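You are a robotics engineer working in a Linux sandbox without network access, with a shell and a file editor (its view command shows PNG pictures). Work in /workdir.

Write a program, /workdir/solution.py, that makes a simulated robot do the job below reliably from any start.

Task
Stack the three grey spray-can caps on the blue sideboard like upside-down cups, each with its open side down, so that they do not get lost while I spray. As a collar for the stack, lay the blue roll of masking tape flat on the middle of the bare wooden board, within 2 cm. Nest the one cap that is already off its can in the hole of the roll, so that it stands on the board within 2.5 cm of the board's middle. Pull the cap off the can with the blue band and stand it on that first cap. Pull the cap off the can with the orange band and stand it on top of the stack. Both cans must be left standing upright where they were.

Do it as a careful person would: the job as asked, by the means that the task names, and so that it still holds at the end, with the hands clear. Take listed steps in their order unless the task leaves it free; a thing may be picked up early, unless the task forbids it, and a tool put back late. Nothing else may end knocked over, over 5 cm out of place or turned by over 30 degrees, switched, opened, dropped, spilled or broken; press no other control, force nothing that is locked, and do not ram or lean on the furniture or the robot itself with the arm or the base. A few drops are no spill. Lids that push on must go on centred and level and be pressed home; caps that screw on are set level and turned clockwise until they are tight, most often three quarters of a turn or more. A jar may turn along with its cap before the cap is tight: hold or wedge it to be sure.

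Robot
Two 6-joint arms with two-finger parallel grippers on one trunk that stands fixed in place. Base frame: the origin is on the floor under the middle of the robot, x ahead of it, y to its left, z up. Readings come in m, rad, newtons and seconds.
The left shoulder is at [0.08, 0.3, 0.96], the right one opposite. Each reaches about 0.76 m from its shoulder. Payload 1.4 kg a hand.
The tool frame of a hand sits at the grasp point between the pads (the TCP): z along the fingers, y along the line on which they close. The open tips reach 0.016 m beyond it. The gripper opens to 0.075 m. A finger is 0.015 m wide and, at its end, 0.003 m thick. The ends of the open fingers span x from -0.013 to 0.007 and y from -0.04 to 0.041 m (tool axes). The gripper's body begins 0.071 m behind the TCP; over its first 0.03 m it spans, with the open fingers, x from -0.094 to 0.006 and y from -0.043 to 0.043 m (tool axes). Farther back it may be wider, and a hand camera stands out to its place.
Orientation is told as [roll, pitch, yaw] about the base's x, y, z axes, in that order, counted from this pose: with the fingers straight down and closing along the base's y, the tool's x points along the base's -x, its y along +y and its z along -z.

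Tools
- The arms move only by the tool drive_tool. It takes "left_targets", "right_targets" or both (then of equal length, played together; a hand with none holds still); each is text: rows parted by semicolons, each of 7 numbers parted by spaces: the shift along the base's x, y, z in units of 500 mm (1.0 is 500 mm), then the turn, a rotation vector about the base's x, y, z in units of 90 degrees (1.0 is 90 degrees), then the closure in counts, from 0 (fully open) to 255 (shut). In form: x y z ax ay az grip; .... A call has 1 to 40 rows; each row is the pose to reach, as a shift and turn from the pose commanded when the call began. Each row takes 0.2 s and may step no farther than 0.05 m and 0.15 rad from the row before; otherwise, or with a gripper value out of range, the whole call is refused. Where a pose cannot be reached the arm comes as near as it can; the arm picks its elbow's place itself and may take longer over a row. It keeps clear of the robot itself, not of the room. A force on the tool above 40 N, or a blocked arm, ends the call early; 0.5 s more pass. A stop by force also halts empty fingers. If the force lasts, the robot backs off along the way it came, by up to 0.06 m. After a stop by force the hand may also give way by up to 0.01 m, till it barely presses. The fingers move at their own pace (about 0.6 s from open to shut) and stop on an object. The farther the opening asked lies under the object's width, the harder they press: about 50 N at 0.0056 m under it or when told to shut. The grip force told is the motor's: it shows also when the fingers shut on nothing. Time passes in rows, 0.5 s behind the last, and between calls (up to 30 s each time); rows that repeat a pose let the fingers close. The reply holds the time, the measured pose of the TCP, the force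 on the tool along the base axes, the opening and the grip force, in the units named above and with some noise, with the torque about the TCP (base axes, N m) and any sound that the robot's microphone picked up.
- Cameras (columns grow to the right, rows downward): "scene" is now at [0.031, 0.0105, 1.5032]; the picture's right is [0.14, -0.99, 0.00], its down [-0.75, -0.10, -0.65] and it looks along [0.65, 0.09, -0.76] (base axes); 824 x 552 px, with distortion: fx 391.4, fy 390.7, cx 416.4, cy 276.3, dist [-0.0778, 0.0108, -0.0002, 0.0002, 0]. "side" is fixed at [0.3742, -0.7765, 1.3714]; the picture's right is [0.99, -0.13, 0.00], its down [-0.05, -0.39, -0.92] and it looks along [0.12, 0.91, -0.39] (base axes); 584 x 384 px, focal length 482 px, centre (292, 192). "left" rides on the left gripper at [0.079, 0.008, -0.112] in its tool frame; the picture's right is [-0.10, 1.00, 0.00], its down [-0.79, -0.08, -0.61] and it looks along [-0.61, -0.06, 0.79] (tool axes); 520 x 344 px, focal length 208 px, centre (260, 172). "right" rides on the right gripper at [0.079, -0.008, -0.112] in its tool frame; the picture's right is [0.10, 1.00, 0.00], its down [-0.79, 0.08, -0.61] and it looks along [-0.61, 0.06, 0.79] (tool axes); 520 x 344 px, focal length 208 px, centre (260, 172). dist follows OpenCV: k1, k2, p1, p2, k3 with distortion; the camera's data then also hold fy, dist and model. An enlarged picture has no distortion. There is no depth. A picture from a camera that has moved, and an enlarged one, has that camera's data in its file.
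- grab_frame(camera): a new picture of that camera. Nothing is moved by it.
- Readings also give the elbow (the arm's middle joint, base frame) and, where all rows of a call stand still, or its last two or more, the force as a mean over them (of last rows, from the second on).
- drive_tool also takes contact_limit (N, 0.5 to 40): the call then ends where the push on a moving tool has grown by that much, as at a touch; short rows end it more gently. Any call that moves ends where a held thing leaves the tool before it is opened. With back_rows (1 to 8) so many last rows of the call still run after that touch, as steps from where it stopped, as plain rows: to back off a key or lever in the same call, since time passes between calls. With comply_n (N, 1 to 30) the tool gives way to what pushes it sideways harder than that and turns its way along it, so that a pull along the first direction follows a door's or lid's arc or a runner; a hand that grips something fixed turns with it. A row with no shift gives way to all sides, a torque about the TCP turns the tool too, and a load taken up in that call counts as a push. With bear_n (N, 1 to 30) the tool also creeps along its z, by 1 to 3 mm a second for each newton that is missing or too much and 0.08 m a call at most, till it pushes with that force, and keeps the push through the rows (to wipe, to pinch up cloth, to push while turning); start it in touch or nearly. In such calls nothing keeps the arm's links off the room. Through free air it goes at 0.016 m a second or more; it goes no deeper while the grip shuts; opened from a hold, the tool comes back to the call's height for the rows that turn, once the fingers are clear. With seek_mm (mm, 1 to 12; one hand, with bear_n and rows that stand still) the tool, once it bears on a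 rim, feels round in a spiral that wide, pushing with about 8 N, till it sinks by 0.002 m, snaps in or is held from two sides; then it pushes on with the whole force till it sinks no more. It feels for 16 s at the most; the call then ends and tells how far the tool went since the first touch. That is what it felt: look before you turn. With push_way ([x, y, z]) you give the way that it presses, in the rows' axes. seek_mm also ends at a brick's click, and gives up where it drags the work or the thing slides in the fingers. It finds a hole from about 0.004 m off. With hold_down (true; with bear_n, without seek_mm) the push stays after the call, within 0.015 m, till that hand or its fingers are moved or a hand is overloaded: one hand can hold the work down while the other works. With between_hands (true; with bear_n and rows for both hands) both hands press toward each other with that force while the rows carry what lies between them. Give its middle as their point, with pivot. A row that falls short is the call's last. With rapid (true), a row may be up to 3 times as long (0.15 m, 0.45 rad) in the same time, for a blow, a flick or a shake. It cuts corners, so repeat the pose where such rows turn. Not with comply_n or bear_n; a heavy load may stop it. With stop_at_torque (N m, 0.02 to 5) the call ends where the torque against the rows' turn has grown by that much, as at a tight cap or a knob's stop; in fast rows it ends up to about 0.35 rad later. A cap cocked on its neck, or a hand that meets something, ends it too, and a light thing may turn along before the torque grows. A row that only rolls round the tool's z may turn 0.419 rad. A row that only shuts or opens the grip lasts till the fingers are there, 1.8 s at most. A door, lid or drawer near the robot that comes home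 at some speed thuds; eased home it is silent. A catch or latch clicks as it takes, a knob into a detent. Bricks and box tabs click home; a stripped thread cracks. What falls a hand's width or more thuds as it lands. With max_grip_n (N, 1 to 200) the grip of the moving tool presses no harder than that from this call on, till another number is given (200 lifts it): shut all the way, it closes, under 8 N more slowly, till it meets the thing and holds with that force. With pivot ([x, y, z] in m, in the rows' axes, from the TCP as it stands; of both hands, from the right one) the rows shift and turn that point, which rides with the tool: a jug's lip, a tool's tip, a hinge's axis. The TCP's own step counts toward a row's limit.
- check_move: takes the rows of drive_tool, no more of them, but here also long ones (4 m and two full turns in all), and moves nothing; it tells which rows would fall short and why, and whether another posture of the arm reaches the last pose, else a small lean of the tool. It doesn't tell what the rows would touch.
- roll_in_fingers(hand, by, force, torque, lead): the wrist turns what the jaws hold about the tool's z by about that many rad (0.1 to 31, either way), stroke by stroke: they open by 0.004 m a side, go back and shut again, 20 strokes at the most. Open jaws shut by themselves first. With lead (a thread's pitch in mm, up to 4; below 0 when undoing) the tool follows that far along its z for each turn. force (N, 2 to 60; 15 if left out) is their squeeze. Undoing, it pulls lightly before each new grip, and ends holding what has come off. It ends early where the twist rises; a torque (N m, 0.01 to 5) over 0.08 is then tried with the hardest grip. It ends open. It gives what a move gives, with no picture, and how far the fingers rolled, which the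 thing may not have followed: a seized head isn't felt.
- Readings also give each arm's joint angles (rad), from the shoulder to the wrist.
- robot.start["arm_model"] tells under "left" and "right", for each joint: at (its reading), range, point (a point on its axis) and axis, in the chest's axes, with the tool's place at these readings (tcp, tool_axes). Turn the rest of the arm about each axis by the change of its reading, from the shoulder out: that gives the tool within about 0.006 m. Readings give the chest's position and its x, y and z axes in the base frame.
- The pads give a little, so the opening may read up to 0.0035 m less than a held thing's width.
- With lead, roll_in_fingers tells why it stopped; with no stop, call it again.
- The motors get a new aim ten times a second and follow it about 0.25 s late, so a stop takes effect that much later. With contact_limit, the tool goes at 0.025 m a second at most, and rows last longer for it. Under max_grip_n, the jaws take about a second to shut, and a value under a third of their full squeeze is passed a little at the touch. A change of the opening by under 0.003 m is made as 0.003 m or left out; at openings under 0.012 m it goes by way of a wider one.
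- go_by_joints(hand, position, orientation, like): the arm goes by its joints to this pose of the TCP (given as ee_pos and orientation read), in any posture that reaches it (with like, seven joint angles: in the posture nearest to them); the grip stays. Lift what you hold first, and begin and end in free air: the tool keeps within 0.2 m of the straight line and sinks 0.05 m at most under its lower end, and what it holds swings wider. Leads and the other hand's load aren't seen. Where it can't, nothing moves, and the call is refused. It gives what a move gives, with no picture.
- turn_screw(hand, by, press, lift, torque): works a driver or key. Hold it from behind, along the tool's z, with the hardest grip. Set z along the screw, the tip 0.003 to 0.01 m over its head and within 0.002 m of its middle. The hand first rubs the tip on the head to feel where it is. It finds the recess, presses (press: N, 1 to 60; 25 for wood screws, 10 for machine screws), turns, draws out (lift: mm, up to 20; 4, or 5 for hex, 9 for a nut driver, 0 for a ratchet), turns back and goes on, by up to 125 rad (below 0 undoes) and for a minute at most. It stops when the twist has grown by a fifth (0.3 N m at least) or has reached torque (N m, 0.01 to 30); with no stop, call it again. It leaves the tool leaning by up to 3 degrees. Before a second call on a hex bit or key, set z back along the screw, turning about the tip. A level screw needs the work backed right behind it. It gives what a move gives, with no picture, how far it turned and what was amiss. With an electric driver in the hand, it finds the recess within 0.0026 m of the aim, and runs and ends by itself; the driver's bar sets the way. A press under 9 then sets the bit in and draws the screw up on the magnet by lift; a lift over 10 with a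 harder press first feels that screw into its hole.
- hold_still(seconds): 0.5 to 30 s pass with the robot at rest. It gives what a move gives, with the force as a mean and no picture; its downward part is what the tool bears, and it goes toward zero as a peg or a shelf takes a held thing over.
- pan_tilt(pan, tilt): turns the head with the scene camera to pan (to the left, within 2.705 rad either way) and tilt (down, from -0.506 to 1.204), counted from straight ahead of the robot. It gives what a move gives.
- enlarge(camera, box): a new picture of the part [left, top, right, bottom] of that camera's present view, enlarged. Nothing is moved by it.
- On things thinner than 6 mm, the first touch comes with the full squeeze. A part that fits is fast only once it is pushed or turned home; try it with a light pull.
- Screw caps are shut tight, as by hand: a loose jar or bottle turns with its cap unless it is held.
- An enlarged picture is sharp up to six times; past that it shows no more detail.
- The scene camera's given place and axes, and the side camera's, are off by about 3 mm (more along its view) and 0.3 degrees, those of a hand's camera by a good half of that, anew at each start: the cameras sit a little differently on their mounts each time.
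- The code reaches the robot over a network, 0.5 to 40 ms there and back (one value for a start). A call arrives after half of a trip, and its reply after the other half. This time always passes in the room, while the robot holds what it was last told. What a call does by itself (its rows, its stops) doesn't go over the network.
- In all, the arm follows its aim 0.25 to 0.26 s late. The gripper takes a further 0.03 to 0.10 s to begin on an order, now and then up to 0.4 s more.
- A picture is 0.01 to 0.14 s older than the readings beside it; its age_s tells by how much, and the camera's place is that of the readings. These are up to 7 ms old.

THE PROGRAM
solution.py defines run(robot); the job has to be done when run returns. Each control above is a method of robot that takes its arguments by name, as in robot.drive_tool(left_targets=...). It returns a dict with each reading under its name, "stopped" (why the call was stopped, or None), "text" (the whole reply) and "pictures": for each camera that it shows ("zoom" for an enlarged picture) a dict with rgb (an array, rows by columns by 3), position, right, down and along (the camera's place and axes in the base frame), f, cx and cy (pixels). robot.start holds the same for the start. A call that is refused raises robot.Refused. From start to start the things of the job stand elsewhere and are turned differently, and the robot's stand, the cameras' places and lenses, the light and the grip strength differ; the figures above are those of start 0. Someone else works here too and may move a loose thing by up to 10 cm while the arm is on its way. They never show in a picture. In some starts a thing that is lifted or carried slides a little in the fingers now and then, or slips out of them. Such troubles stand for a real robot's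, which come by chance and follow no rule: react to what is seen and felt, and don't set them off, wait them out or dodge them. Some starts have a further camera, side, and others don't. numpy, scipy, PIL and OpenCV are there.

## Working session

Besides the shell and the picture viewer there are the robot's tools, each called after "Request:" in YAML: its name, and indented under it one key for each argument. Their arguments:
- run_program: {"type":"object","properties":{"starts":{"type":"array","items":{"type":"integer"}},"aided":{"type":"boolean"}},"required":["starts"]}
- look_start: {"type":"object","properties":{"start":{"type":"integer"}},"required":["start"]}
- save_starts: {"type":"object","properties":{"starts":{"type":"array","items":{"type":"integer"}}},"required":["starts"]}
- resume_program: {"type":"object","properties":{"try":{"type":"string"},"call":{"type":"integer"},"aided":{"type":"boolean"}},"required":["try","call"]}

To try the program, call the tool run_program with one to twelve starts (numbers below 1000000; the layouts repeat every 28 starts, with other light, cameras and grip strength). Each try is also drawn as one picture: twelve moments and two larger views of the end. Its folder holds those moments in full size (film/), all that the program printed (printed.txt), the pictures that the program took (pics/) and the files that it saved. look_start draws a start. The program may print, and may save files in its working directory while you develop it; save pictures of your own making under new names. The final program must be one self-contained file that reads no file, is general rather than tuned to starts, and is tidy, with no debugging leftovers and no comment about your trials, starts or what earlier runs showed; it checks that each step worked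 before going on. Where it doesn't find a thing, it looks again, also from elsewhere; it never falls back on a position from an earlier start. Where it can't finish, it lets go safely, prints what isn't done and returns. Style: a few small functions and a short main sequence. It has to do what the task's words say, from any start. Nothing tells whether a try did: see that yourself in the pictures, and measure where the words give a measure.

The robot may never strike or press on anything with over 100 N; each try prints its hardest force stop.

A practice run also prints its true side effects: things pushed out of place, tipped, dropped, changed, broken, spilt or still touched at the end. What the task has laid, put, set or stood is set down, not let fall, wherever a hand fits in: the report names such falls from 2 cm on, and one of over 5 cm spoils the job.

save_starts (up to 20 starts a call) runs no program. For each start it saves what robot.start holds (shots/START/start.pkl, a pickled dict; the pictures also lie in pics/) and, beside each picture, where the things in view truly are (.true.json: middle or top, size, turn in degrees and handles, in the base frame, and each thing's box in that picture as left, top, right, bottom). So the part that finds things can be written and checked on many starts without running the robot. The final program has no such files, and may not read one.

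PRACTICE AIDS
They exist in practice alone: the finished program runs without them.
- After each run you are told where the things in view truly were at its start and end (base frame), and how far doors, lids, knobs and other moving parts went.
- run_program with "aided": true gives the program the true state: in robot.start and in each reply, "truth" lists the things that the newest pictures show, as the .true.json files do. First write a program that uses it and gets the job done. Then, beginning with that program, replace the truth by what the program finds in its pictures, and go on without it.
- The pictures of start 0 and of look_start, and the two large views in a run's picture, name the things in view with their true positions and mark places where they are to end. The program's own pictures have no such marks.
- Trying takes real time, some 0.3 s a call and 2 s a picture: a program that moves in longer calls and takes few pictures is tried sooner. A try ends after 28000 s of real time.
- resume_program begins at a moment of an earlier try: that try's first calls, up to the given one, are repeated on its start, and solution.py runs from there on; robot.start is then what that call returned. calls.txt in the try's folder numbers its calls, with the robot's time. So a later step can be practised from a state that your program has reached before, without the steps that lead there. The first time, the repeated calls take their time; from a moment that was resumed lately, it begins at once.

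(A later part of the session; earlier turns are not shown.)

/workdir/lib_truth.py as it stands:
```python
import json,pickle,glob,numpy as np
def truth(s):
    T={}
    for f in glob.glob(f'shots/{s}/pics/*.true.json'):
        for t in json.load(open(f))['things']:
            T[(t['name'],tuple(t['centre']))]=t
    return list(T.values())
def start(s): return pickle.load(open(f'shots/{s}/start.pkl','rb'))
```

View /workdir/pics/m0.png

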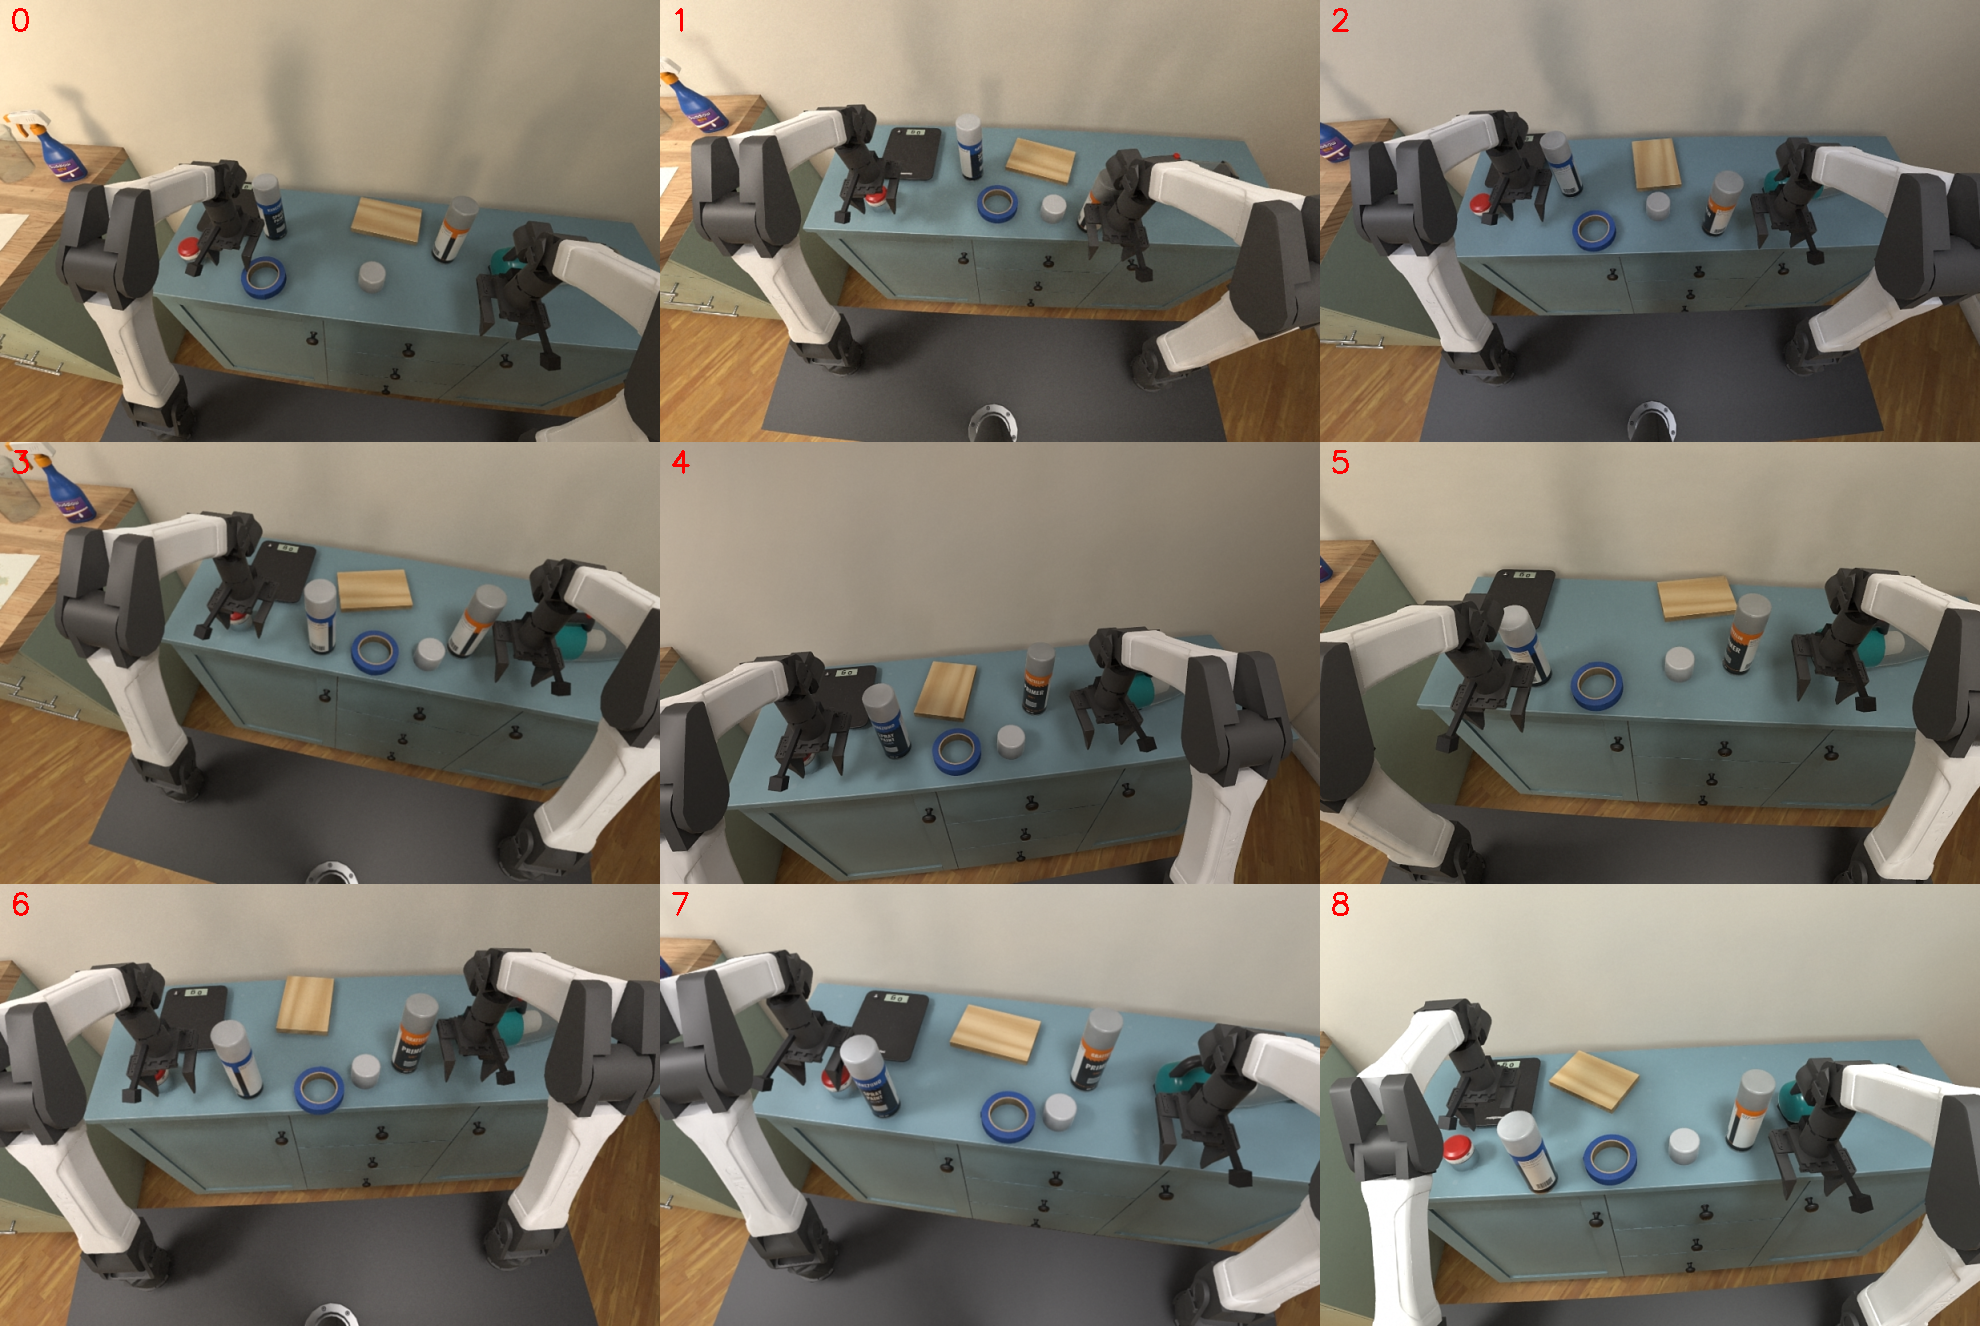

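View /workdir/pics/m1.png

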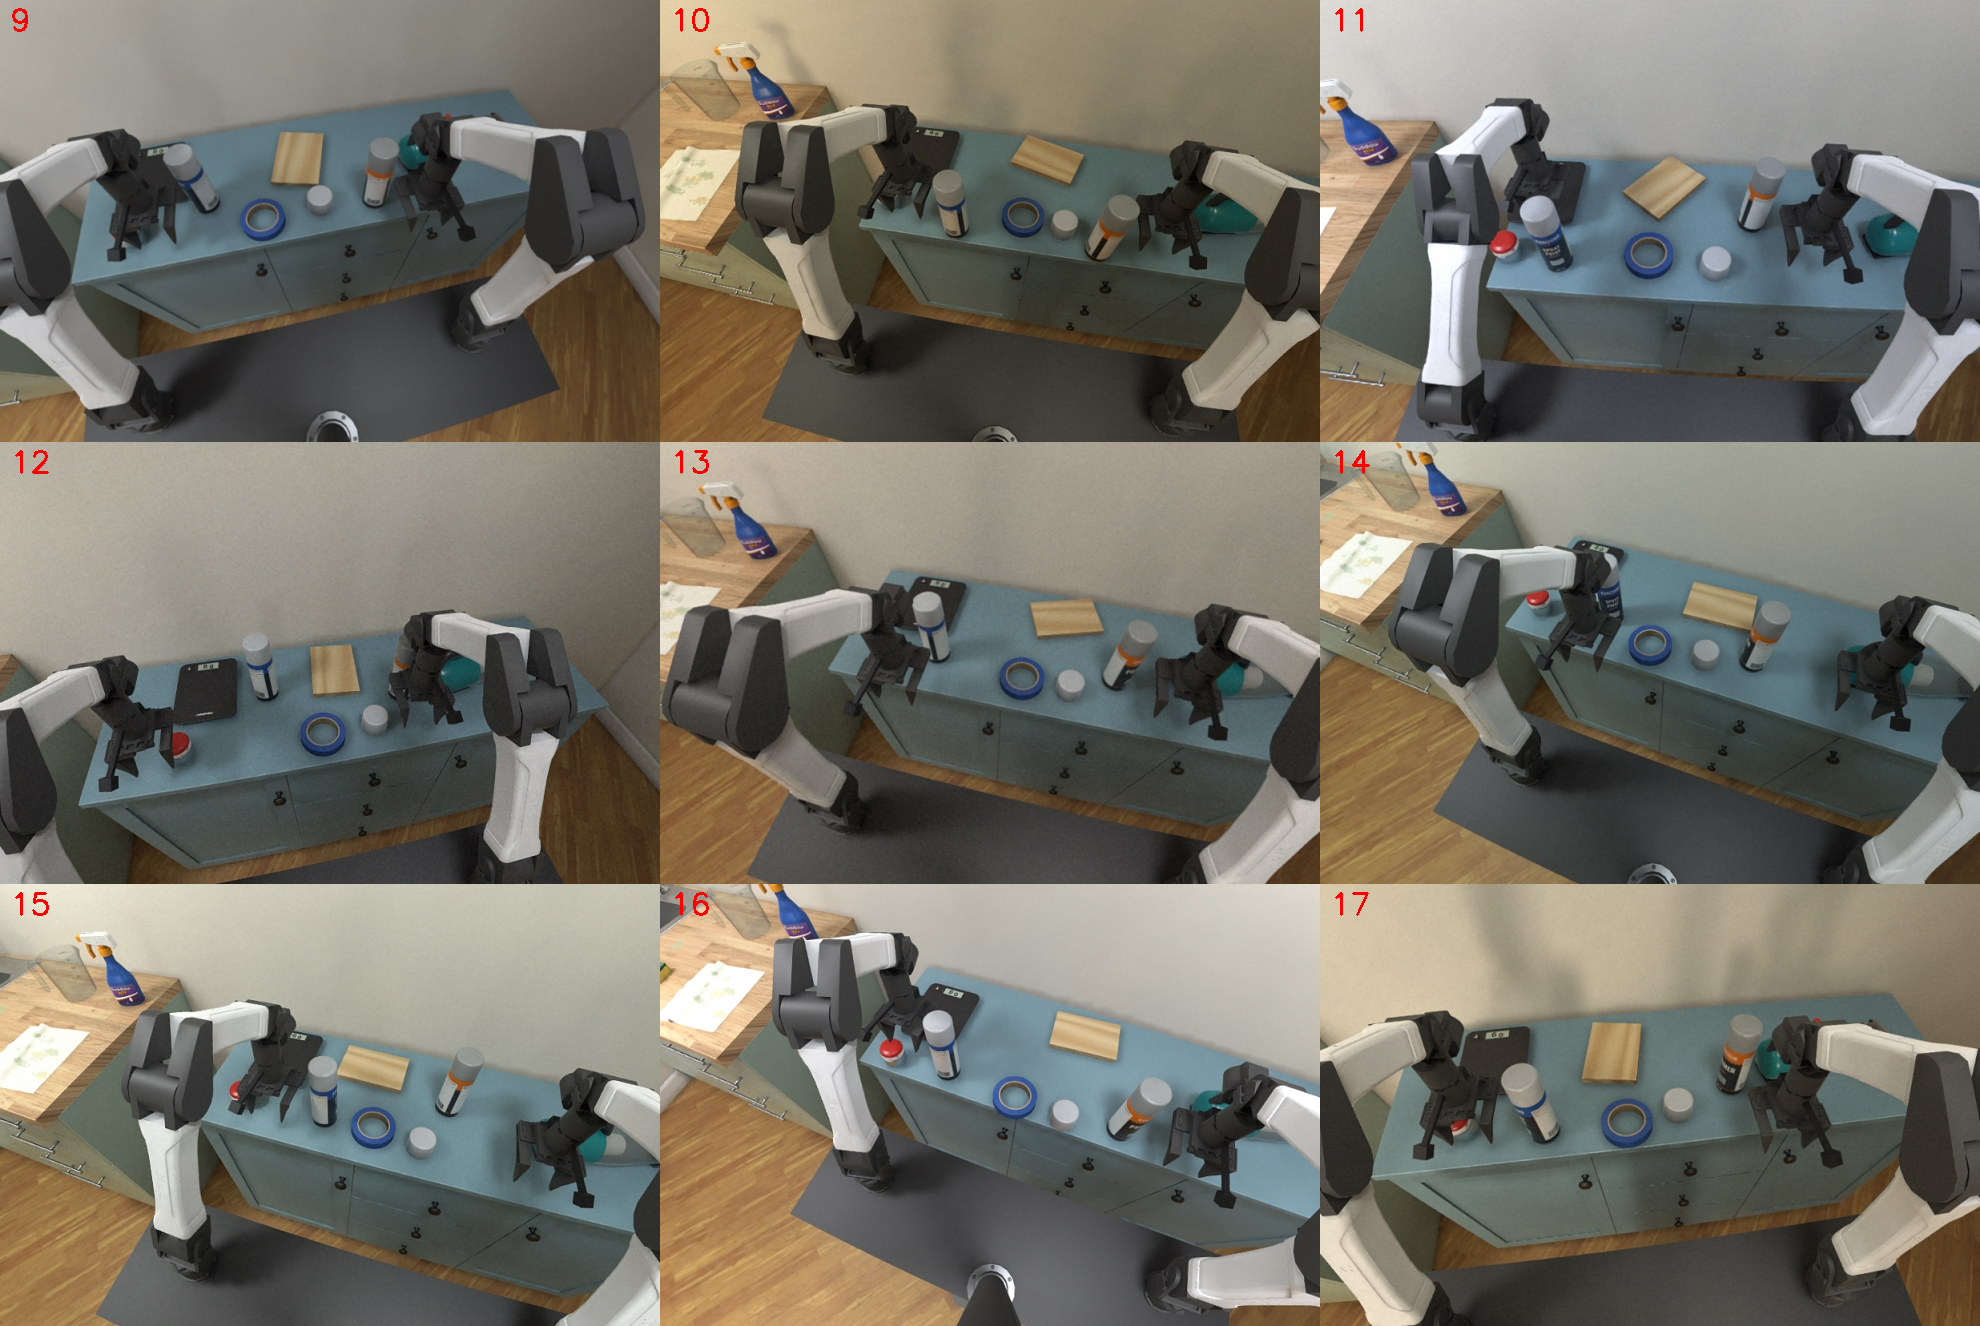

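```bash
cd /workdir; python3 -c "
from lib_truth import *
for s in range(40):
    d=start(s)
    T=truth(s)
    g=lambda n:[t for t in T if t['name']==n]
    f=lambda t:'(%.3f %.3f)'%tuple(t['centre'][:2])
    lid=[t for t in g('lid') if t['centre'][2]<0.9]
    print(s,'side' in d['pictures'],'L',np.round(d['left_ee_pos'],2),'R',np.round(d['right_ee_pos'],2),'tape',f(g('masking tape')[0]),'board',f(g('bare sample board')[0]),g('bare sample board')[0]['yaw'],'lid',f(lid[0]),lid[0]['tilt'],'cans',[f(t) for t in g('spray can')], 'z',lid[0]['foot_top_z'][0], set(tuple(t['size']) for t in g('lid')+g('spray can')+g('masking tape')+g('bare sample board'))=={(0.066,0.066,0.051),(0.066,0.066,0.179),(0.112,0.112,0.025),(0.19,0.13,0.018)})
print(set(t['name'] for s in range(40) for t in truth(s)))
"
```

```text
0 True L [0.39 0.3  0.89] R [ 0.3  -0.3   0.88] tape (0.410 0.242) board (0.649 -0.065) -98.0 lid (0.440 -0.030) 0 cans ['(0.568 0.252)', '(0.551 -0.222)'] z 0.8 True
1 True L [0.39 0.3  0.89] R [ 0.3  -0.25  0.88] tape (0.478 0.012) board (0.647 -0.116) 74.0 lid (0.460 -0.139) 0 cans ['(0.595 0.091)', '(0.432 -0.238)'] z 0.8 True
2 True L [0.4  0.3  0.89] R [ 0.31 -0.3   0.88] tape (0.393 0.141) board (0.625 -0.028) -175.0 lid (0.456 -0.030) 0 cans ['(0.542 0.220)', '(0.402 -0.178)'] z 0.8 True
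3 True L [0.4  0.3  0.89] R [ 0.4  -0.3   0.89] tape (0.446 0.001) board (0.645 0.033) 106.0 lid (0.460 -0.126) 0 cans ['(0.449 0.131)', '(0.511 -0.205)'] z 0.8 True
4 True L [0.4  0.3  0.89] R [ 0.4  -0.3   0.88] tape (0.458 0.023) board (0.655 0.040) 165.0 lid (0.460 -0.104) 0 cans ['(0.491 0.164)', '(0.577 -0.186)'] z 0.8 True
5 True L [0.31 0.3  0.89] R [ 0.4  -0.3   0.88] tape (0.445 0.148) board (0.731 -0.073) 101.0 lid (0.503 -0.030) 0 cans ['(0.472 0.290)', '(0.527 -0.163)'] z 0.8 True
6 True L [0.4  0.3  0.89] R [ 0.4  -0.3   0.89] tape (0.423 0.005) board (0.691 0.030) -8.0 lid (0.460 -0.102) 0 cans ['(0.445 0.166)', '(0.495 -0.202)'] z 0.8 True
7 True L [0.38 0.41 0.89] R [ 0.31 -0.3   0.88] tape (0.392 0.026) board (0.619 0.082) 80.0 lid (0.410 -0.078) 0 cans ['(0.389 0.293)', '(0.517 -0.133)'] z 0.8 True
8 True L [0.5  0.3  0.89] R [ 0.31 -0.3   0.88] tape (0.446 0.061) board (0.683 0.104) 57.0 lid (0.460 -0.097) 0 cans ['(0.411 0.205)', '(0.483 -0.228)'] z 0.8 True
9 True L [0.4  0.3  0.89] R [ 0.31 -0.3   0.88] tape (0.445 0.066) board (0.628 -0.057) -16.0 lid (0.460 -0.085) 0 cans ['(0.533 0.206)', '(0.449 -0.229)'] z 0.8 True
10 True L [0.4  0.3  0.89] R [ 0.4  -0.3   0.88] tape (0.475 0.014) board (0.699 -0.035) 73.0 lid (0.460 -0.093) 0 cans ['(0.417 0.182)', '(0.412 -0.185)'] z 0.8 True
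11 True L [0.5  0.3  0.87] R [ 0.39 -0.3   0.88] tape (0.431 0.038) board (0.648 0.010) 140.0 lid (0.410 -0.112) 0 cans ['(0.410 0.246)', '(0.547 -0.209)'] z 0.8 True
12 True L [0.4  0.3  0.89] R [ 0.4  -0.3   0.88] tape (0.455 -0.076) board (0.669 -0.146) -6.0 lid (0.460 -0.210) 0 cans ['(0.623 0.053)', '(0.549 -0.312)'] z 0.8 True
13 True L [0.3  0.3  0.89] R [ 0.4  -0.3   0.88] tape (0.463 0.042) board (0.699 -0.045) -71.0 lid (0.460 -0.076) 0 cans ['(0.494 0.275)', '(0.517 -0.191)'] z 0.8 True
14 True L [0.31 0.3  0.89] R [ 0.4  -0.3   0.88] tape (0.450 0.189) board (0.646 0.048) -88.0 lid (0.460 0.046) 0 cans ['(0.511 0.325)', '(0.498 -0.071)'] z 0.8 True
15 True L [0.4  0.3  0.89] R [ 0.4  -0.3   0.88] tape (0.480 0.057) board (0.687 0.102) -92.0 lid (0.460 -0.065) 0 cans ['(0.481 0.187)', '(0.607 -0.122)'] z 0.8 True
16 True L [0.38 0.41 0.89] R [ 0.31 -0.3   0.88] tape (0.371 0.100) board (0.639 -0.023) -85.0 lid (0.361 -0.030) 0 cans ['(0.389 0.296)', '(0.387 -0.172)'] z 0.8 True
17 True L [0.4  0.3  0.89] R [ 0.31 -0.3   0.88] tape (0.438 -0.008) board (0.653 0.007) 170.0 lid (0.460 -0.124) 0 cans ['(0.445 0.172)', '(0.519 -0.261)'] z 0.8 True
18 True L [0.4  0.3  0.89] R [ 0.38 -0.41  0.88] tape (0.470 0.069) board (0.654 0.066) 15.0 lid (0.460 -0.061) 0 cans ['(0.474 0.186)', '(0.415 -0.207)'] z 0.8 True
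19 True L [0.4  0.3  0.89] R [ 0.4  -0.3   0.88] tape (0.449 0.122) board (0.675 0.045) -3.0 lid (0.460 -0.024) 0 cans ['(0.625 0.198)', '(0.410 -0.174)'] z 0.8 True
20 True L [0.5  0.3  0.87] R [ 0.31 -0.3   0.88] tape (0.404 0.008) board (0.634 -0.009) 40.0 lid (0.410 -0.123) 0 cans ['(0.368 0.242)', '(0.527 -0.204)'] z 0.8 True
21 True L [0.4  0.3  0.89] R [ 0.31 -0.3   0.88] tape (0.411 0.204) board (0.648 0.063) -108.0 lid (0.410 0.010) 0 cans ['(0.543 0.246)', '(0.429 -0.082)'] z 0.8 True
22 True L [0.4  0.3  0.89] R [ 0.38 -0.41  0.89] tape (0.429 -0.029) board (0.627 -0.102) 112.0 lid (0.410 -0.150) 0 cans ['(0.431 0.089)', '(0.425 -0.238)'] z 0.8 True
23 True L [0.4  0.3  0.88] R [ 0.4  -0.3   0.88] tape (0.421 0.100) board (0.663 0.027) -9.0 lid (0.411 -0.030) 0 cans ['(0.541 0.211)', '(0.529 -0.199)'] z 0.8 True
24 True L [0.31 0.3  0.88] R [ 0.39 -0.3   0.88] tape (0.491 0.142) board (0.698 -0.053) 68.0 lid (0.460 -0.062) 0 cans ['(0.478 0.286)', '(0.462 -0.182)'] z 0.8 True
25 True L [0.4  0.3  0.89] R [ 0.4  -0.3   0.88] tape (0.462 0.074) board (0.664 -0.006) -75.0 lid (0.460 -0.053) 0 cans ['(0.539 0.198)', '(0.531 -0.204)'] z 0.8 True
26 True L [0.4  0.3  0.88] R [ 0.3  -0.25  0.88] tape (0.450 -0.020) board (0.655 -0.143) -54.0 lid (0.460 -0.172) 0 cans ['(0.423 0.132)', '(0.437 -0.309)'] z 0.8 True
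27 True L [0.31 0.3  0.88] R [ 0.4  -0.3   0.88] tape (0.463 0.137) board (0.655 0.207) -38.0 lid (0.460 0.028) 0 cans ['(0.471 0.296)', '(0.551 -0.117)'] z 0.8 True
28 True L [0.39 0.3  0.89] R [ 0.31 -0.3   0.88] tape (0.410 0.242) board (0.649 -0.065) -98.0 lid (0.440 -0.030) 0 cans ['(0.568 0.252)', '(0.551 -0.222)'] z 0.8 True
29 True L [0.39 0.3  0.89] R [ 0.3  -0.24  0.88] tape (0.478 0.012) board (0.647 -0.116) 74.0 lid (0.460 -0.139) 0 cans ['(0.595 0.091)', '(0.432 -0.238)'] z 0.8 True
30 True L [0.4  0.3  0.89] R [ 0.31 -0.3   0.88] tape (0.393 0.141) board (0.625 -0.028) -175.0 lid (0.456 -0.030) 0 cans ['(0.542 0.220)', '(0.402 -0.178)'] z 0.8 True
31 True L [0.39 0.3  0.89] R [ 0.4  -0.3   0.89] tape (0.446 0.001) board (0.645 0.033) 106.0 lid (0.460 -0.126) 0 cans ['(0.449 0.131)', '(0.511 -0.205)'] z 0.8 True
32 True L [0.4  0.3  0.89] R [ 0.4  -0.3   0.88] tape (0.458 0.023) board (0.655 0.040) 165.0 lid (0.460 -0.104) 0 cans ['(0.491 0.164)', '(0.577 -0.186)'] z 0.8 True
33 True L [0.31 0.3  0.89] R [ 0.4  -0.3   0.88] tape (0.445 0.148) board (0.731 -0.073) 101.0 lid (0.503 -0.030) 0 cans ['(0.472 0.290)', '(0.527 -0.163)'] z 0.8 True
34 True L [0.4  0.3  0.89] R [ 0.4  -0.3   0.89] tape (0.423 0.005) board (0.691 0.030) -8.0 lid (0.460 -0.102) 0 cans ['(0.445 0.166)', '(0.495 -0.202)'] z 0.8 True
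35 True L [0.38 0.41 0.89] R [ 0.31 -0.3   0.88] tape (0.392 0.026) board (0.619 0.082) 80.0 lid (0.410 -0.078) 0 cans ['(0.389 0.293)', '(0.517 -0.133)'] z 0.8 True
36 True L [0.5  0.3  0.89] R [ 0.31 -0.3   0.88] tape (0.446 0.061) board (0.683 0.104) 57.0 lid (0.460 -0.097) 0 cans ['(0.411 0.205)', '(0.483 -0.228)'] z 0.8 True
37 True L [0.4  0.3  0.88] R [ 0.3  -0.3   0.88] tape (0.445 0.066) board (0.628 -0.057) -16.0 lid (0.460 -0.085) 0 cans ['(0.533 0.206)', '(0.449 -0.229)'] z 0.8 True
38 True L [0.4  0.3  0.89] R [ 0.4  -0.3   0.88] tape (0.475 0.014) board (0.699 -0.035) 73.0 lid (0.460 -0.093) 0 cans ['(0.417 0.182)', '(0.412 -0.185)'] z 0.8 True
39 True L [0.5  0.3  0.87] R [ 0.39 -0.3   0.88] tape (0.431 0.038) board (0.648 0.010) 140.0 lid (0.410 -0.112) 0 cans ['(0.410 0.246)', '(0.547 -0.209)'] z 0.8 True
{'top sideboard drawer', 'masking tape', 'kitchen scale', 'lid', 'kitchen scale tare button', 'spray can', 'hand vacuum', 'kitchen timer', 'bare sample board', 'hand vacuum power button', 'dial'}
```

```bash
cd /workdir; cat > kin.py <<'E'
import numpy as np
from scipy.spatial.transform import Rotation as Rot
from scipy.optimize import least_squares
CH=np.array([0,0,0.96])
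def fk(m,q,full=False):
    R=np.eye(3);t=np.zeros(3);pts=[];axs=[]
    for a,p,ax,qi in zip(m['at'],m['point'],m['axis'],q):
        p=np.array(p);ax=np.array(ax,float)
        pts.append(R@p+t+CH);axs.append(R@ax)
        if not ax.any(): continue
        Ri=Rot.from_rotvec(ax/np.linalg.norm(ax)*(qi-a)).as_matrix()
        t=R@(p-Ri@p)+t;R=R@Ri
    P=R@np.array(m['tcp'])+t+CH;A=R@np.array(m['tool_axes']).T
    return (P,A,pts,axs) if full else (P,A)
R0=np.diag([-1.,1,-1])
def toolR(yaw,tilt,roll=0):
    return Rot.from_euler('z',yaw).as_matrix()@Rot.from_euler('y',-tilt).as_matrix()@R0@Rot.from_euler('z',roll).as_matrix()
def ik(m,P,A,q0=None):
    idx=[0,1,3,4,5,6];rg=np.array(m['range'])[idx]
    q=np.array(m['at'] if q0 is None else q0,float)
    def f(x):
        q[idx]=x;p,a=fk(m,q)
        return np.r_[p-P,0.2*Rot.from_matrix(a@A.T).as_rotvec()]
    r=least_squares(f,np.clip(q[idx],rg[:,0]+1e-3,rg[:,1]-1e-3),bounds=(rg[:,0],rg[:,1]),max_nfev=60)
    q[idx]=r.x
    return q.copy(),np.linalg.norm(r.fun)
E
python3 -c "
from kin import *
from lib_truth import *
m=start(0)['arm_model']['right']
np.set_printoptions(precision=2,suppress=True,linewidth=200)
for z in (0.815,0.85,0.91,0.96,1.0,1.06):
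  out=[]
  for tilt in (0,20,30,40,50,60,70,80,90):
    ok=[]
    for r in np.arange(0.2,0.82,0.01):
        q,e=ik(m,np.array([0.06+r,-0.3,z]),toolR(0,np.radians(tilt)))
        if e<3e-4: ok.append(r)
    out.append('%d:%.2f-%.2f'%(tilt,min(ok),max(ok)) if ok else '%d:none'%tilt)
  print(z,out)
for s in range(28):
    T=truth(s);g=lambda n:[t for t in T if t['name']==n]
    d=lambda t:'L%.2f R%.2f'%tuple(np.hypot(t['centre'][0]-0.06,t['centre'][1]-y) for y in(0.3,-0.3))
    cans=sorted(g('spray can'),key=lambda t:-t['centre'][1])
    print(s,'board',d(g('bare sample board')[0]),'| blue',d(cans[0]),'| orange',d(cans[1]),'| tape',d(g('masking tape')[0]),'| lid',d([t for t in g('lid') if t['centre'][2]<0.9][0]))
"
```

```text
0.815 ['0:0.20-0.48', '20:0.20-0.56', '30:0.20-0.61', '40:0.20-0.65', '50:0.25-0.69', '60:0.29-0.72', '70:0.35-0.74', '80:0.46-0.76', '90:0.56-0.76']
0.85 ['0:0.20-0.47', '20:0.20-0.56', '30:0.20-0.60', '40:0.20-0.64', '50:0.21-0.68', '60:0.28-0.72', '70:0.32-0.74', '80:0.41-0.76', '90:0.53-0.77']
0.91 ['0:0.20-0.44', '20:0.20-0.54', '30:0.20-0.58', '40:0.20-0.63', '50:0.20-0.67', '60:0.20-0.71', '70:0.28-0.74', '80:0.33-0.76', '90:0.45-0.77']
0.96 ['0:0.20-0.40', '20:0.20-0.51', '30:0.20-0.56', '40:0.20-0.61', '50:0.20-0.65', '60:0.20-0.69', '70:0.20-0.73', '80:0.23-0.75', '90:0.34-0.77']
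1.0 ['0:0.20-0.35', '20:0.20-0.49', '30:0.20-0.54', '40:0.20-0.59', '50:0.20-0.63', '60:0.20-0.68', '70:0.20-0.72', '80:0.21-0.75', '90:0.24-0.76']
1.06 ['0:none', '20:0.20-0.43', '30:0.20-0.49', '40:0.20-0.55', '50:0.20-0.60', '60:0.20-0.65', '70:0.20-0.69', '80:0.20-0.73', '90:0.21-0.75']
0 board L0.69 R0.63 | blue L0.51 R0.75 | orange L0.72 R0.50 | tape L0.35 R0.65 | lid L0.50 R0.47
1 board L0.72 R0.62 | blue L0.57 R0.66 | orange L0.65 R0.38 | tape L0.51 R0.52 | lid L0.59 R0.43
2 board L0.65 R0.63 | blue L0.49 R0.71 | orange L0.59 R0.36 | tape L0.37 R0.55 | lid L0.52 R0.48
3 board L0.64 R0.67 | blue L0.42 R0.58 | orange L0.68 R0.46 | tape L0.49 R0.49 | lid L0.58 R0.44
4 board L0.65 R0.69 | blue L0.45 R0.63 | orange L0.71 R0.53 | tape L0.48 R0.51 | lid L0.57 R0.45
5 board L0.77 R0.71 | blue L0.41 R0.72 | orange L0.66 R0.49 | tape L0.41 R0.59 | lid L0.55 R0.52
6 board L0.69 R0.71 | blue L0.41 R0.60 | orange L0.66 R0.45 | tape L0.47 R0.47 | lid L0.57 R0.45
7 board L0.60 R0.68 | blue L0.33 R0.68 | orange L0.63 R0.49 | tape L0.43 R0.47 | lid L0.52 R0.41
8 board L0.65 R0.74 | blue L0.36 R0.62 | orange L0.68 R0.43 | tape L0.45 R0.53 | lid L0.56 R0.45
9 board L0.67 R0.62 | blue L0.48 R0.69 | orange L0.66 R0.40 | tape L0.45 R0.53 | lid L0.56 R0.45
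10 board L0.72 R0.69 | blue L0.38 R0.60 | orange L0.60 R0.37 | tape L0.50 R0.52 | lid L0.56 R0.45
11 board L0.66 R0.66 | blue L0.35 R0.65 | orange L0.70 R0.50 | tape L0.45 R0.50 | lid L0.54 R0.40
12 board L0.75 R0.63 | blue L0.61 R0.66 | orange L0.78 R0.49 | tape L0.55 R0.45 | lid L0.65 R0.41
13 board L0.73 R0.69 | blue L0.43 R0.72 | orange L0.67 R0.47 | tape L0.48 R0.53 | lid L0.55 R0.46
14 board L0.64 R0.68 | blue L0.45 R0.77 | orange L0.57 R0.49 | tape L0.41 R0.63 | lid L0.47 R0.53
15 board L0.66 R0.74 | blue L0.44 R0.64 | orange L0.69 R0.58 | tape L0.49 R0.55 | lid L0.54 R0.46
16 board L0.66 R0.64 | blue L0.33 R0.68 | orange L0.57 R0.35 | tape L0.37 R0.51 | lid L0.45 R0.40
17 board L0.66 R0.67 | blue L0.41 R0.61 | orange L0.72 R0.46 | tape L0.49 R0.48 | lid L0.58 R0.44
18 board L0.64 R0.70 | blue L0.43 R0.64 | orange L0.62 R0.37 | tape L0.47 R0.55 | lid L0.54 R0.47
19 board L0.67 R0.71 | blue L0.57 R0.75 | orange L0.59 R0.37 | tape L0.43 R0.57 | lid L0.51 R0.49
20 board L0.65 R0.64 | blue L0.31 R0.62 | orange L0.69 R0.48 | tape L0.45 R0.46 | lid L0.55 R0.39
21 board L0.63 R0.69 | blue L0.49 R0.73 | orange L0.53 R0.43 | tape L0.36 R0.61 | lid L0.45 R0.47
22 board L0.70 R0.60 | blue L0.43 R0.54 | orange L0.65 R0.37 | tape L0.49 R0.46 | lid L0.57 R0.38
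23 board L0.66 R0.69 | blue L0.49 R0.70 | orange L0.68 R0.48 | tape L0.41 R0.54 | lid L0.48 R0.44
24 board L0.73 R0.68 | blue L0.42 R0.72 | orange L0.63 R0.42 | tape L0.46 R0.62 | lid L0.54 R0.47
25 board L0.68 R0.67 | blue L0.49 R0.69 | orange L0.69 R0.48 | tape L0.46 R0.55 | lid L0.53 R0.47
26 board L0.74 R0.62 | blue L0.40 R0.56 | orange L0.72 R0.38 | tape L0.50 R0.48 | lid L0.62 R0.42
27 board L0.60 R0.78 | blue L0.41 R0.72 | orange L0.64 R0.52 | tape L0.43 R0.59 | lid L0.48 R0.52
```

```bash
cd /workdir; cat > solution.py <<'E'
import numpy as np, pickle, os, sys, time
from scipy.spatial.transform import Rotation as Rot
R0=np.diag([-1.,1,-1])
BASE={'left':np.array([0.06,0.3]),'right':np.array([0.06,-0.3])}
def toolR(yaw,tilt,roll=0):
    return Rot.from_euler('z',yaw).as_matrix()@Rot.from_euler('y',-tilt).as_matrix()@R0@Rot.from_euler('z',roll).as_matrix()
def pose(r,h):
    return np.array(r[h+'_ee_pos']),Rot.from_euler('xyz',r[h+'_orientation']).as_matrix()@R0
LOG=[]
def run(robot):
    print(os.getcwd(),os.listdir('.'),os.path.exists('/workdir/kin.py'),[a for a in dir(robot) if a[0]!='_'])
    S={'r':robot.start}
    cmd={h:pose(robot.start,h) for h in BASE}
    def keep(r,tag):
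        S['r']=r; LOG.append((tag,r)); return r
    def go(t,step=0.03,**kw):
        n=1;d={}
        for h,(p,R) in t.items():
            d[h]=(p-cmd[h][0],Rot.from_matrix(R@cmd[h][1].T).as_rotvec())
            n=max(n,int(np.ceil(np.linalg.norm(d[h][0])/step)),int(np.ceil(np.linalg.norm(d[h][1])/0.12)))
        a={h+'_targets':';'.join(' '.join('%.5f'%v for v in np.r_[dp*k/n/0.5,dr*k/n/(np.pi/2)])+' 0' for k in range(1,n+1)) for h,(dp,dr) in d.items()}
        r=keep(robot.drive_tool(**a,**kw),'go');cmd.update(t)
        for h in t:
            p,R=pose(r,h);print(h,'t',r['time'],'cmd',np.round(cmd[h][0],3),'err mm',np.round((p-cmd[h][0])*1e3,1),np.round(np.degrees(Rot.from_matrix(R@cmd[h][1].T).as_rotvec()),1),r[h+'_ft_force'],r['stopped'],list(r.get('pictures',{})))
        return r
    def rad(h,xy,z,tilt):
        d=np.array(xy)-BASE[h]
        return np.r_[xy,z],toolR(np.arctan2(d[1],d[0]),np.radians(tilt))
    r=go({h:(np.r_[cmd[h][0][:2],1.06],toolR(0,0.5)) for h in BASE})
    print(r['text'])
    go({'left':rad('left',(0.3,0.42),1.08,60),'right':rad('right',(0.3,-0.42),1.08,60)})
    r=keep(robot.pan_tilt(pan=0,tilt=0.9),'pan');print(r['text'],list(r.get('pictures',{})))
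    r=keep(robot.grab_frame(camera='scene'),'scene');print(r['text'],list(r))
    P=r['pictures']['scene']
    for t in r['truth']['things'] if isinstance(r['truth'],dict) else r['truth']:
        print(t)
        if t['name'] in('masking tape','bare sample board','lid','spray can'):
            d=np.array(t['centre'])-P['position'];u=P['cx']+P['f']*(d@P['right'])/(d@P['along']);v=P['cy']+P['f']*(d@P['down'])/(d@P['along'])
            z=keep(robot.enlarge(camera='scene',box=[int(u-66),int(v-44),int(u+66),int(v+44)]),'zoom')
            print({k:(v if k!='rgb' else v.shape) for k,v in z['pictures']['zoom'].items()},z['time'])
    go({'right':rad('right',(0.3,-0.12),1.0,55)})
    go({'right':rad('right',(0.36,-0.09),0.88,55)})
    keep(robot.grab_frame(camera='right'),'right')
    z=keep(robot.enlarge(camera='right',box=[130,40,390,212]),'zoom')
    print({k:(v if k!='rgb' else v.shape) for k,v in z['pictures']['zoom'].items()},z['time'])
    keep(robot.grab_frame(camera='scene'),'scene')
    pickle.dump(LOG,open('log.pkl','wb'))
E
```

```text
(no output)
```

Request:
run_program:
  starts: [0]
  aided: true

```text
start 0: the program crashed; ended at 5 s after 5 calls; force stops 0; side effects: none; picture: runs/003_start0/film.png
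truly, at the start (base frame, m): masking tape middle [0.41, 0.242, 0.812], turned -73.0 degrees; bare sample board middle [0.649, -0.065, 0.809], turned -98.0 degrees; lid middle [0.44, -0.03, 0.826], turned 90.0 degrees; spray can middle [0.568, 0.252, 0.889], turned -36.0 degrees; lid middle [0.568, 0.252, 0.973], turned -36.0 degrees; spray can middle [0.551, -0.222, 0.889], turned 77.0 degrees; lid middle [0.551, -0.222, 0.973], turned 77.0 degrees; dial middle [0.45, 0.45, 0.848], turned to 0.0 degrees (shut 0.0, open 355.0); kitchen timer middle [0.45, 0.45, 0.817], turned 90.0 degrees; kitchen scale middle [0.64, 0.4, 0.809], turned 90.0 degrees; hand vacuum middle [0.52, -0.521, 0.876], turned 100.0 degrees; top sideboard drawer middle [0.474, -0.15, 0.63], slid to 0.0 (shut 0.0, open 0.308)
truly, at the end (base frame, m): masking tape middle [0.41, 0.242, 0.812], turned -73.0 degrees; bare sample board middle [0.649, -0.065, 0.809], turned -98.0 degrees; lid middle [0.44, -0.03, 0.826], turned 90.0 degrees; spray can middle [0.568, 0.252, 0.889], turned -36.0 degrees; lid middle [0.568, 0.252, 0.973], turned -36.0 degrees; spray can middle [0.551, -0.222, 0.889], turned 77.0 degrees; lid middle [0.551, -0.222, 0.973], turned 77.0 degrees; hand vacuum power button middle [0.506, -0.442, 0.952], slid to -0.0 (shut 0.0, open 0.002); dial middle [0.45, 0.45, 0.848], turned to 0.0 degrees (shut 0.0, open 355.0); kitchen timer middle [0.45, 0.45, 0.817], turned 90.0 degrees; hand vacuum middle [0.52, -0.521, 0.876], turned 100.0 degrees
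truly, parts that move: dial turns from 0 (shut) to 355 (open) degrees: 0 at the start, 0 to 0 on the way, 0 at the end; top sideboard drawer slides from 0 (shut) to 308 (open) mm: 0 at the start, 0 to 0 on the way, 0 at the end; hand vacuum power button slides from 0 (shut) to 2 (open) mm: -0 at the start, -0 to -0 on the way, -0 at the end
939, 0.3024, 1.0562]
left_orientation: [0.004, -0.492, 0.0]
left_ft_force: [-1.6, 0.2, -4.3]
left_wrist_torque: [0.02, -0.08, -0.06]
left_opening: 0.0749
left_grasp_force: 0.1
left_joint angles: [-0.007, -0.017, 0.0, 1.569, 1.098, 1.571, -0.005]
left_elbow: [0.075, 0.3001, 1.2242]
right_ee_pos: [0.3071, -0.3018, 1.0569]
right_orientation: [-0.002, -0.495, 0.002]
right_ft_force: [1.5, 0.1, -0.3]
right_wrist_torque: [0.05, -0.02, 0.03]
right_opening: 0.0749
right_grasp_force: 0.0
right_joint angles: [-0.007, -0.339, 0.0, 1.826, 1.159, 1.569, -0.007]
right_elbow: [-0.008, -0.299, 1.2089]
left joints allow a turn about the tool's z of: [2.094, -2.094]
right joints allow a turn about the tool's z of: [2.269, -2.094]
chest position: [0.0, -0.0001, 0.9599]
chest axes: [[1.0, 0.0, 0.0], [0.0, 1.0, 0.0], [0.0, 0.0, 1.0]]
head pan, tilt: [0.136, 0.859]
left t 3.6 cmd [0.3  0.42 1.08] err mm [ 0.9 -1.3  1.2] [-0.2 -0.   0.2] [3.4, -2.7, 3.9] None []
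right t 3.6 cmd [ 0.3  -0.42  1.08] err mm [ 1.7 -0.2  0.7] [-0.2  0.3  0.1] [1.4, 1.3, 2.9] None []
time: 4.8
left_ee_pos: [0.3006, 0.4186, 1.0808]
left_orientation: [-0.01, -1.046, 0.475]
left_ft_force: [1.3, -1.4, 2.4]
left_wrist_torque: [-0.03, 0.02, 0.05]
left_opening: 0.0749
left_grasp_force: 0.1
left_joint angles: [-0.456, -0.73, 0.0, 2.206, 0.62, 1.578, 0.009]
left_elbow: [-0.0799, 0.2311, 1.1572]
right_ee_pos: [0.3017, -0.4203, 1.0807]
right_orientation: [-0.01, -1.044, -0.454]
right_ft_force: [1.9, 0.8, 1.6]
right_wrist_torque: [-0.04, 0.06, 0.01]
right_opening: 0.0749
right_grasp_force: 0.0
right_joint angles: [-0.456, -0.723, 0.0, 2.204, 0.614, 1.58, -0.002]
right_elbow: [-0.0793, -0.2321, 1.1579]
chest position: [0.0, -0.0001, 0.9599]
chest axes: [[1.0, 0.0, 0.0], [0.0, 1.0, 0.0], [0.0, 0.0, 1.0]]
head pan, tilt: [0.0, 0.901] []
taken ['stopped', 'text', 'taken', 'truth', 'pictures']
{'name': 'masking tape', 'centre': [0.41, 0.242, 0.812], 'size': [0.112, 0.112, 0.025], 'yaw': -73.0, 'tilt': 0, 'foot_top_z': [0.8, 0.825]}
Traceback (most recent call last):
  File "solution.py", line 40, in run
    print({k:(v if k!='rgb' else v.shape) for k,v in z['pictures']['zoom'].items()},z['time'])
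                                                                                    ~^^^^^^^^
KeyError: 'time'
```

```bash
cd /workdir; sed -i "s/,z\['time'\])/,z['text'])/" solution.py; head -c 900 runs/003_start0/printed.txt; ls runs/003_start0 runs/003_start0/*/; cat runs/003_start0/calls.txt | cut -c1-200
```

```text
/workdir/runs/003_start0 ['.link', 'solution.py', 'printed.txt', 'pics'] True ['Refused', 'start']
left t 1.8 cmd [0.393 0.303 1.06 ] err mm [ 1.  -0.2 -3.8] [0.2 0.5 0.1] [-1.6, 0.2, -4.3] None []
right t 1.8 cmd [ 0.305 -0.302  1.06 ] err mm [ 2.4 -0.1 -3.1] [-0.1  0.3  0.1] [1.5, 0.1, -0.3] None []
time: 1.8
left_ee_pos: [0.3939, 0.3024, 1.0562]
left_orientation: [0.004, -0.492, 0.0]
left_ft_force: [-1.6, 0.2, -4.3]
left_wrist_torque: [0.02, -0.08, -0.06]
left_opening: 0.0749
left_grasp_force: 0.1
left_joint angles: [-0.007, -0.017, 0.0, 1.569, 1.098, 1.571, -0.005]
left_elbow: [0.075, 0.3001, 1.2242]
right_ee_pos: [0.3071, -0.3018, 1.0569]
right_orientation: [-0.002, -0.495, 0.002]
right_ft_force: [1.5, 0.1, -0.3]
right_wrist_torque: [0.05, -0.02, 0.03]
right_opening: 0.0749
right_grasp_force: 0.0
right_joint angles: [-0.007, -0.339, 0.0, 1.826, 1.159, 1.569, -0.007]
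right_elbow: [-0runs/003_start0:
calls.txt
film
film.png
pics
printed.txt
solution.py

runs/003_start0/film/:
00_0s.png
01_0s.png
02_0s.png
03_5s.png
04_5s.png
05_5s.png
06_5s.png
07_5s.png
08_5s.png
09_5s.png
10_5s.png
11_5s.png

runs/003_start0/pics/:
000_left.json
000_left.png
000_right.json
000_right.png
000_scene.json
000_scene.png
000_side.json
000_side.png
004_scene.json
004_scene.png
005_zoom.json
005_zoom.png
1 1.8 s drive_tool
2 3.6 s drive_tool
3 4.8 s pan_tilt
4 4.8 s grab_frame
5 4.8 s enlarge
```

Request:
run_program:
  starts: [0]
  aided: true

```text
start 0: the program ran to its end; ended at 9 s after 16 calls; force stops 0; side effects: none; picture: runs/004_start0/film.png
truly, at the start (base frame, m): masking tape middle [0.41, 0.242, 0.812], turned -73.0 degrees; bare sample board middle [0.649, -0.065, 0.809], turned -98.0 degrees; lid middle [0.44, -0.03, 0.826], turned 90.0 degrees; spray can middle [0.568, 0.252, 0.889], turned -36.0 degrees; lid middle [0.568, 0.252, 0.973], turned -36.0 degrees; spray can middle [0.551, -0.222, 0.889], turned 77.0 degrees; lid middle [0.551, -0.222, 0.973], turned 77.0 degrees; dial middle [0.45, 0.45, 0.848], turned to 0.0 degrees (shut 0.0, open 355.0); kitchen timer middle [0.45, 0.45, 0.817], turned 90.0 degrees; kitchen scale middle [0.64, 0.4, 0.809], turned 90.0 degrees; hand vacuum middle [0.52, -0.521, 0.876], turned 100.0 degrees; top sideboard drawer middle [0.474, -0.15, 0.63], slid to 0.0 (shut 0.0, open 0.308)
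truly, at the end (base frame, m): masking tape middle [0.41, 0.242, 0.812], turned -73.0 degrees; bare sample board middle [0.649, -0.065, 0.809], turned -98.0 degrees; lid middle [0.44, -0.03, 0.826], turned 90.0 degrees; spray can middle [0.568, 0.252, 0.889], turned -36.0 degrees; lid middle [0.568, 0.252, 0.973], turned -36.0 degrees; spray can middle [0.551, -0.222, 0.889], turned 77.0 degrees; lid middle [0.551, -0.222, 0.973], turned 77.0 degrees; top sideboard drawer middle [0.474, -0.15, 0.63], slid to 0.0 (shut 0.0, open 0.308); dial middle [0.45, 0.45, 0.848], turned to 0.0 degrees (shut 0.0, open 355.0); kitchen timer middle [0.45, 0.45, 0.817], turned 90.0 degrees; hand vacuum power button middle [0.506, -0.442, 0.952], slid to -0.0 (shut 0.0, open 0.002); hand vacuum middle [0.52, -0.521, 0.876], turned 100.0 degrees
truly, parts that move: dial turns from 0 (shut) to 355 (open) degrees: 0 at the start, 0 to 0 on the way, 0 at the end; top sideboard drawer slides from 0 (shut) to 308 (open) mm: 0 at the start, 0 to 0 on the way, 0 at the end; hand vacuum power button slides from 0 (shut) to 2 (open) mm: -0 at the start, -0 to -0 on the way, -0 at the end
73], 'size': [0.066, 0.066, 0.051], 'yaw': -36.0, 'tilt': 0, 'foot_top_z': [0.947, 0.999]}
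{'position': array([ 2.9500e-02, -1.0000e-04,  1.4999e+00]), 'right': array([-0.0013, -1.    ,  0.    ]), 'down': array([-0.7839,  0.001 , -0.6208]), 'along': array([ 0.6208, -0.0008, -0.7839]), 'f': 2356.4, 'cx': 1224.6, 'cy': 585.0, 'age_s': 0.032, 'rgb': (549, 824, 3)} 6.02 times; it has an f, cx and cy of its own
{'name': 'spray can', 'centre': [0.551, -0.222, 0.889], 'size': [0.066, 0.066, 0.179], 'yaw': 77.0, 'tilt': 0, 'foot_top_z': [0.8, 0.979]}
{'position': array([ 2.9500e-02, -1.0000e-04,  1.4999e+00]), 'right': array([-0.0013, -1.    ,  0.    ]), 'down': array([-0.7839,  0.001 , -0.6208]), 'along': array([ 0.6208, -0.0008, -0.7839]), 'f': 2390.1, 'cx': -254.4, 'cy': 369.7, 'age_s': 0.052, 'rgb': (549, 824, 3)} 6.11 times; it has an f, cx and cy of its own
{'name': 'lid', 'centre': [0.551, -0.222, 0.973], 'size': [0.066, 0.066, 0.051], 'yaw': 77.0, 'tilt': 0, 'foot_top_z': [0.947, 0.999]}
{'position': array([ 2.9500e-02, -1.0000e-04,  1.4999e+00]), 'right': array([-0.0013, -1.    ,  0.    ]), 'down': array([-0.7839,  0.001 , -0.6208]), 'along': array([ 0.6208, -0.0008, -0.7839]), 'f': 2375.5, 'cx': -307.5, 'cy': 549.3, 'age_s': 0.035, 'rgb': (549, 824, 3)} 6.07 times; it has an f, cx and cy of its own
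{'name': 'hand vacuum power button', 'centre': [0.506, -0.442, 0.952], 'handles': [[0.506, -0.442, 0.954]], 'moves': 'slides', 'axis': [0.0, 0.02, -1.0], 'now': -0.0, 'shut_open': [0.0, 0.002]}
{'name': 'dial', 'centre': [0.45, 0.45, 0.848], 'moves': 'turns', 'axis': [0.0, 0.0, -1.0], 'pivot': [0.45, 0.45, 0.839], 'now': 0.0, 'shut_open': [0.0, 355.0]}
{'name': 'kitchen timer', 'centre': [0.45, 0.45, 0.817], 'size': [0.062, 0.062, 0.034], 'yaw': 90.0, 'tilt': 0, 'foot_top_z': [0.8, 0.834]}
{'name': 'hand vacuum', 'centre': [0.52, -0.521, 0.876], 'size': [0.381, 0.104, 0.154], 'yaw': 100.0, 'tilt': 1, 'foot_top_z': [0.796, 0.956], 'handles': [[0.499, -0.4, 0.938]]}
right t 7.7 cmd [ 0.3  -0.12  1.  ] err mm [-1.2 -2.3 -0.5] [-0.3  0.4 -0.6] [-0.3, -2.6, 0.5] None []
right t 9.2 cmd [ 0.36 -0.09  0.88] err mm [1.7 1.8 3.4] [ 0.2 -0.1 -0. ] [-2.9, -0.4, 2.5] None []
{'position': array([ 0.2536, -0.1736,  0.8817]), 'right': array([-0.6179,  0.7824, -0.0778]), 'down': array([-0.086 ,  0.0311,  0.9958]), 'along': array([0.7816, 0.6219, 0.0481]), 'f': 415.1, 'cx': 260.0, 'cy': 264.0, 'age_s': 0.051, 'rgb': (344, 520, 3)} 2.00 times; it has an f, cx and cy of its own
```

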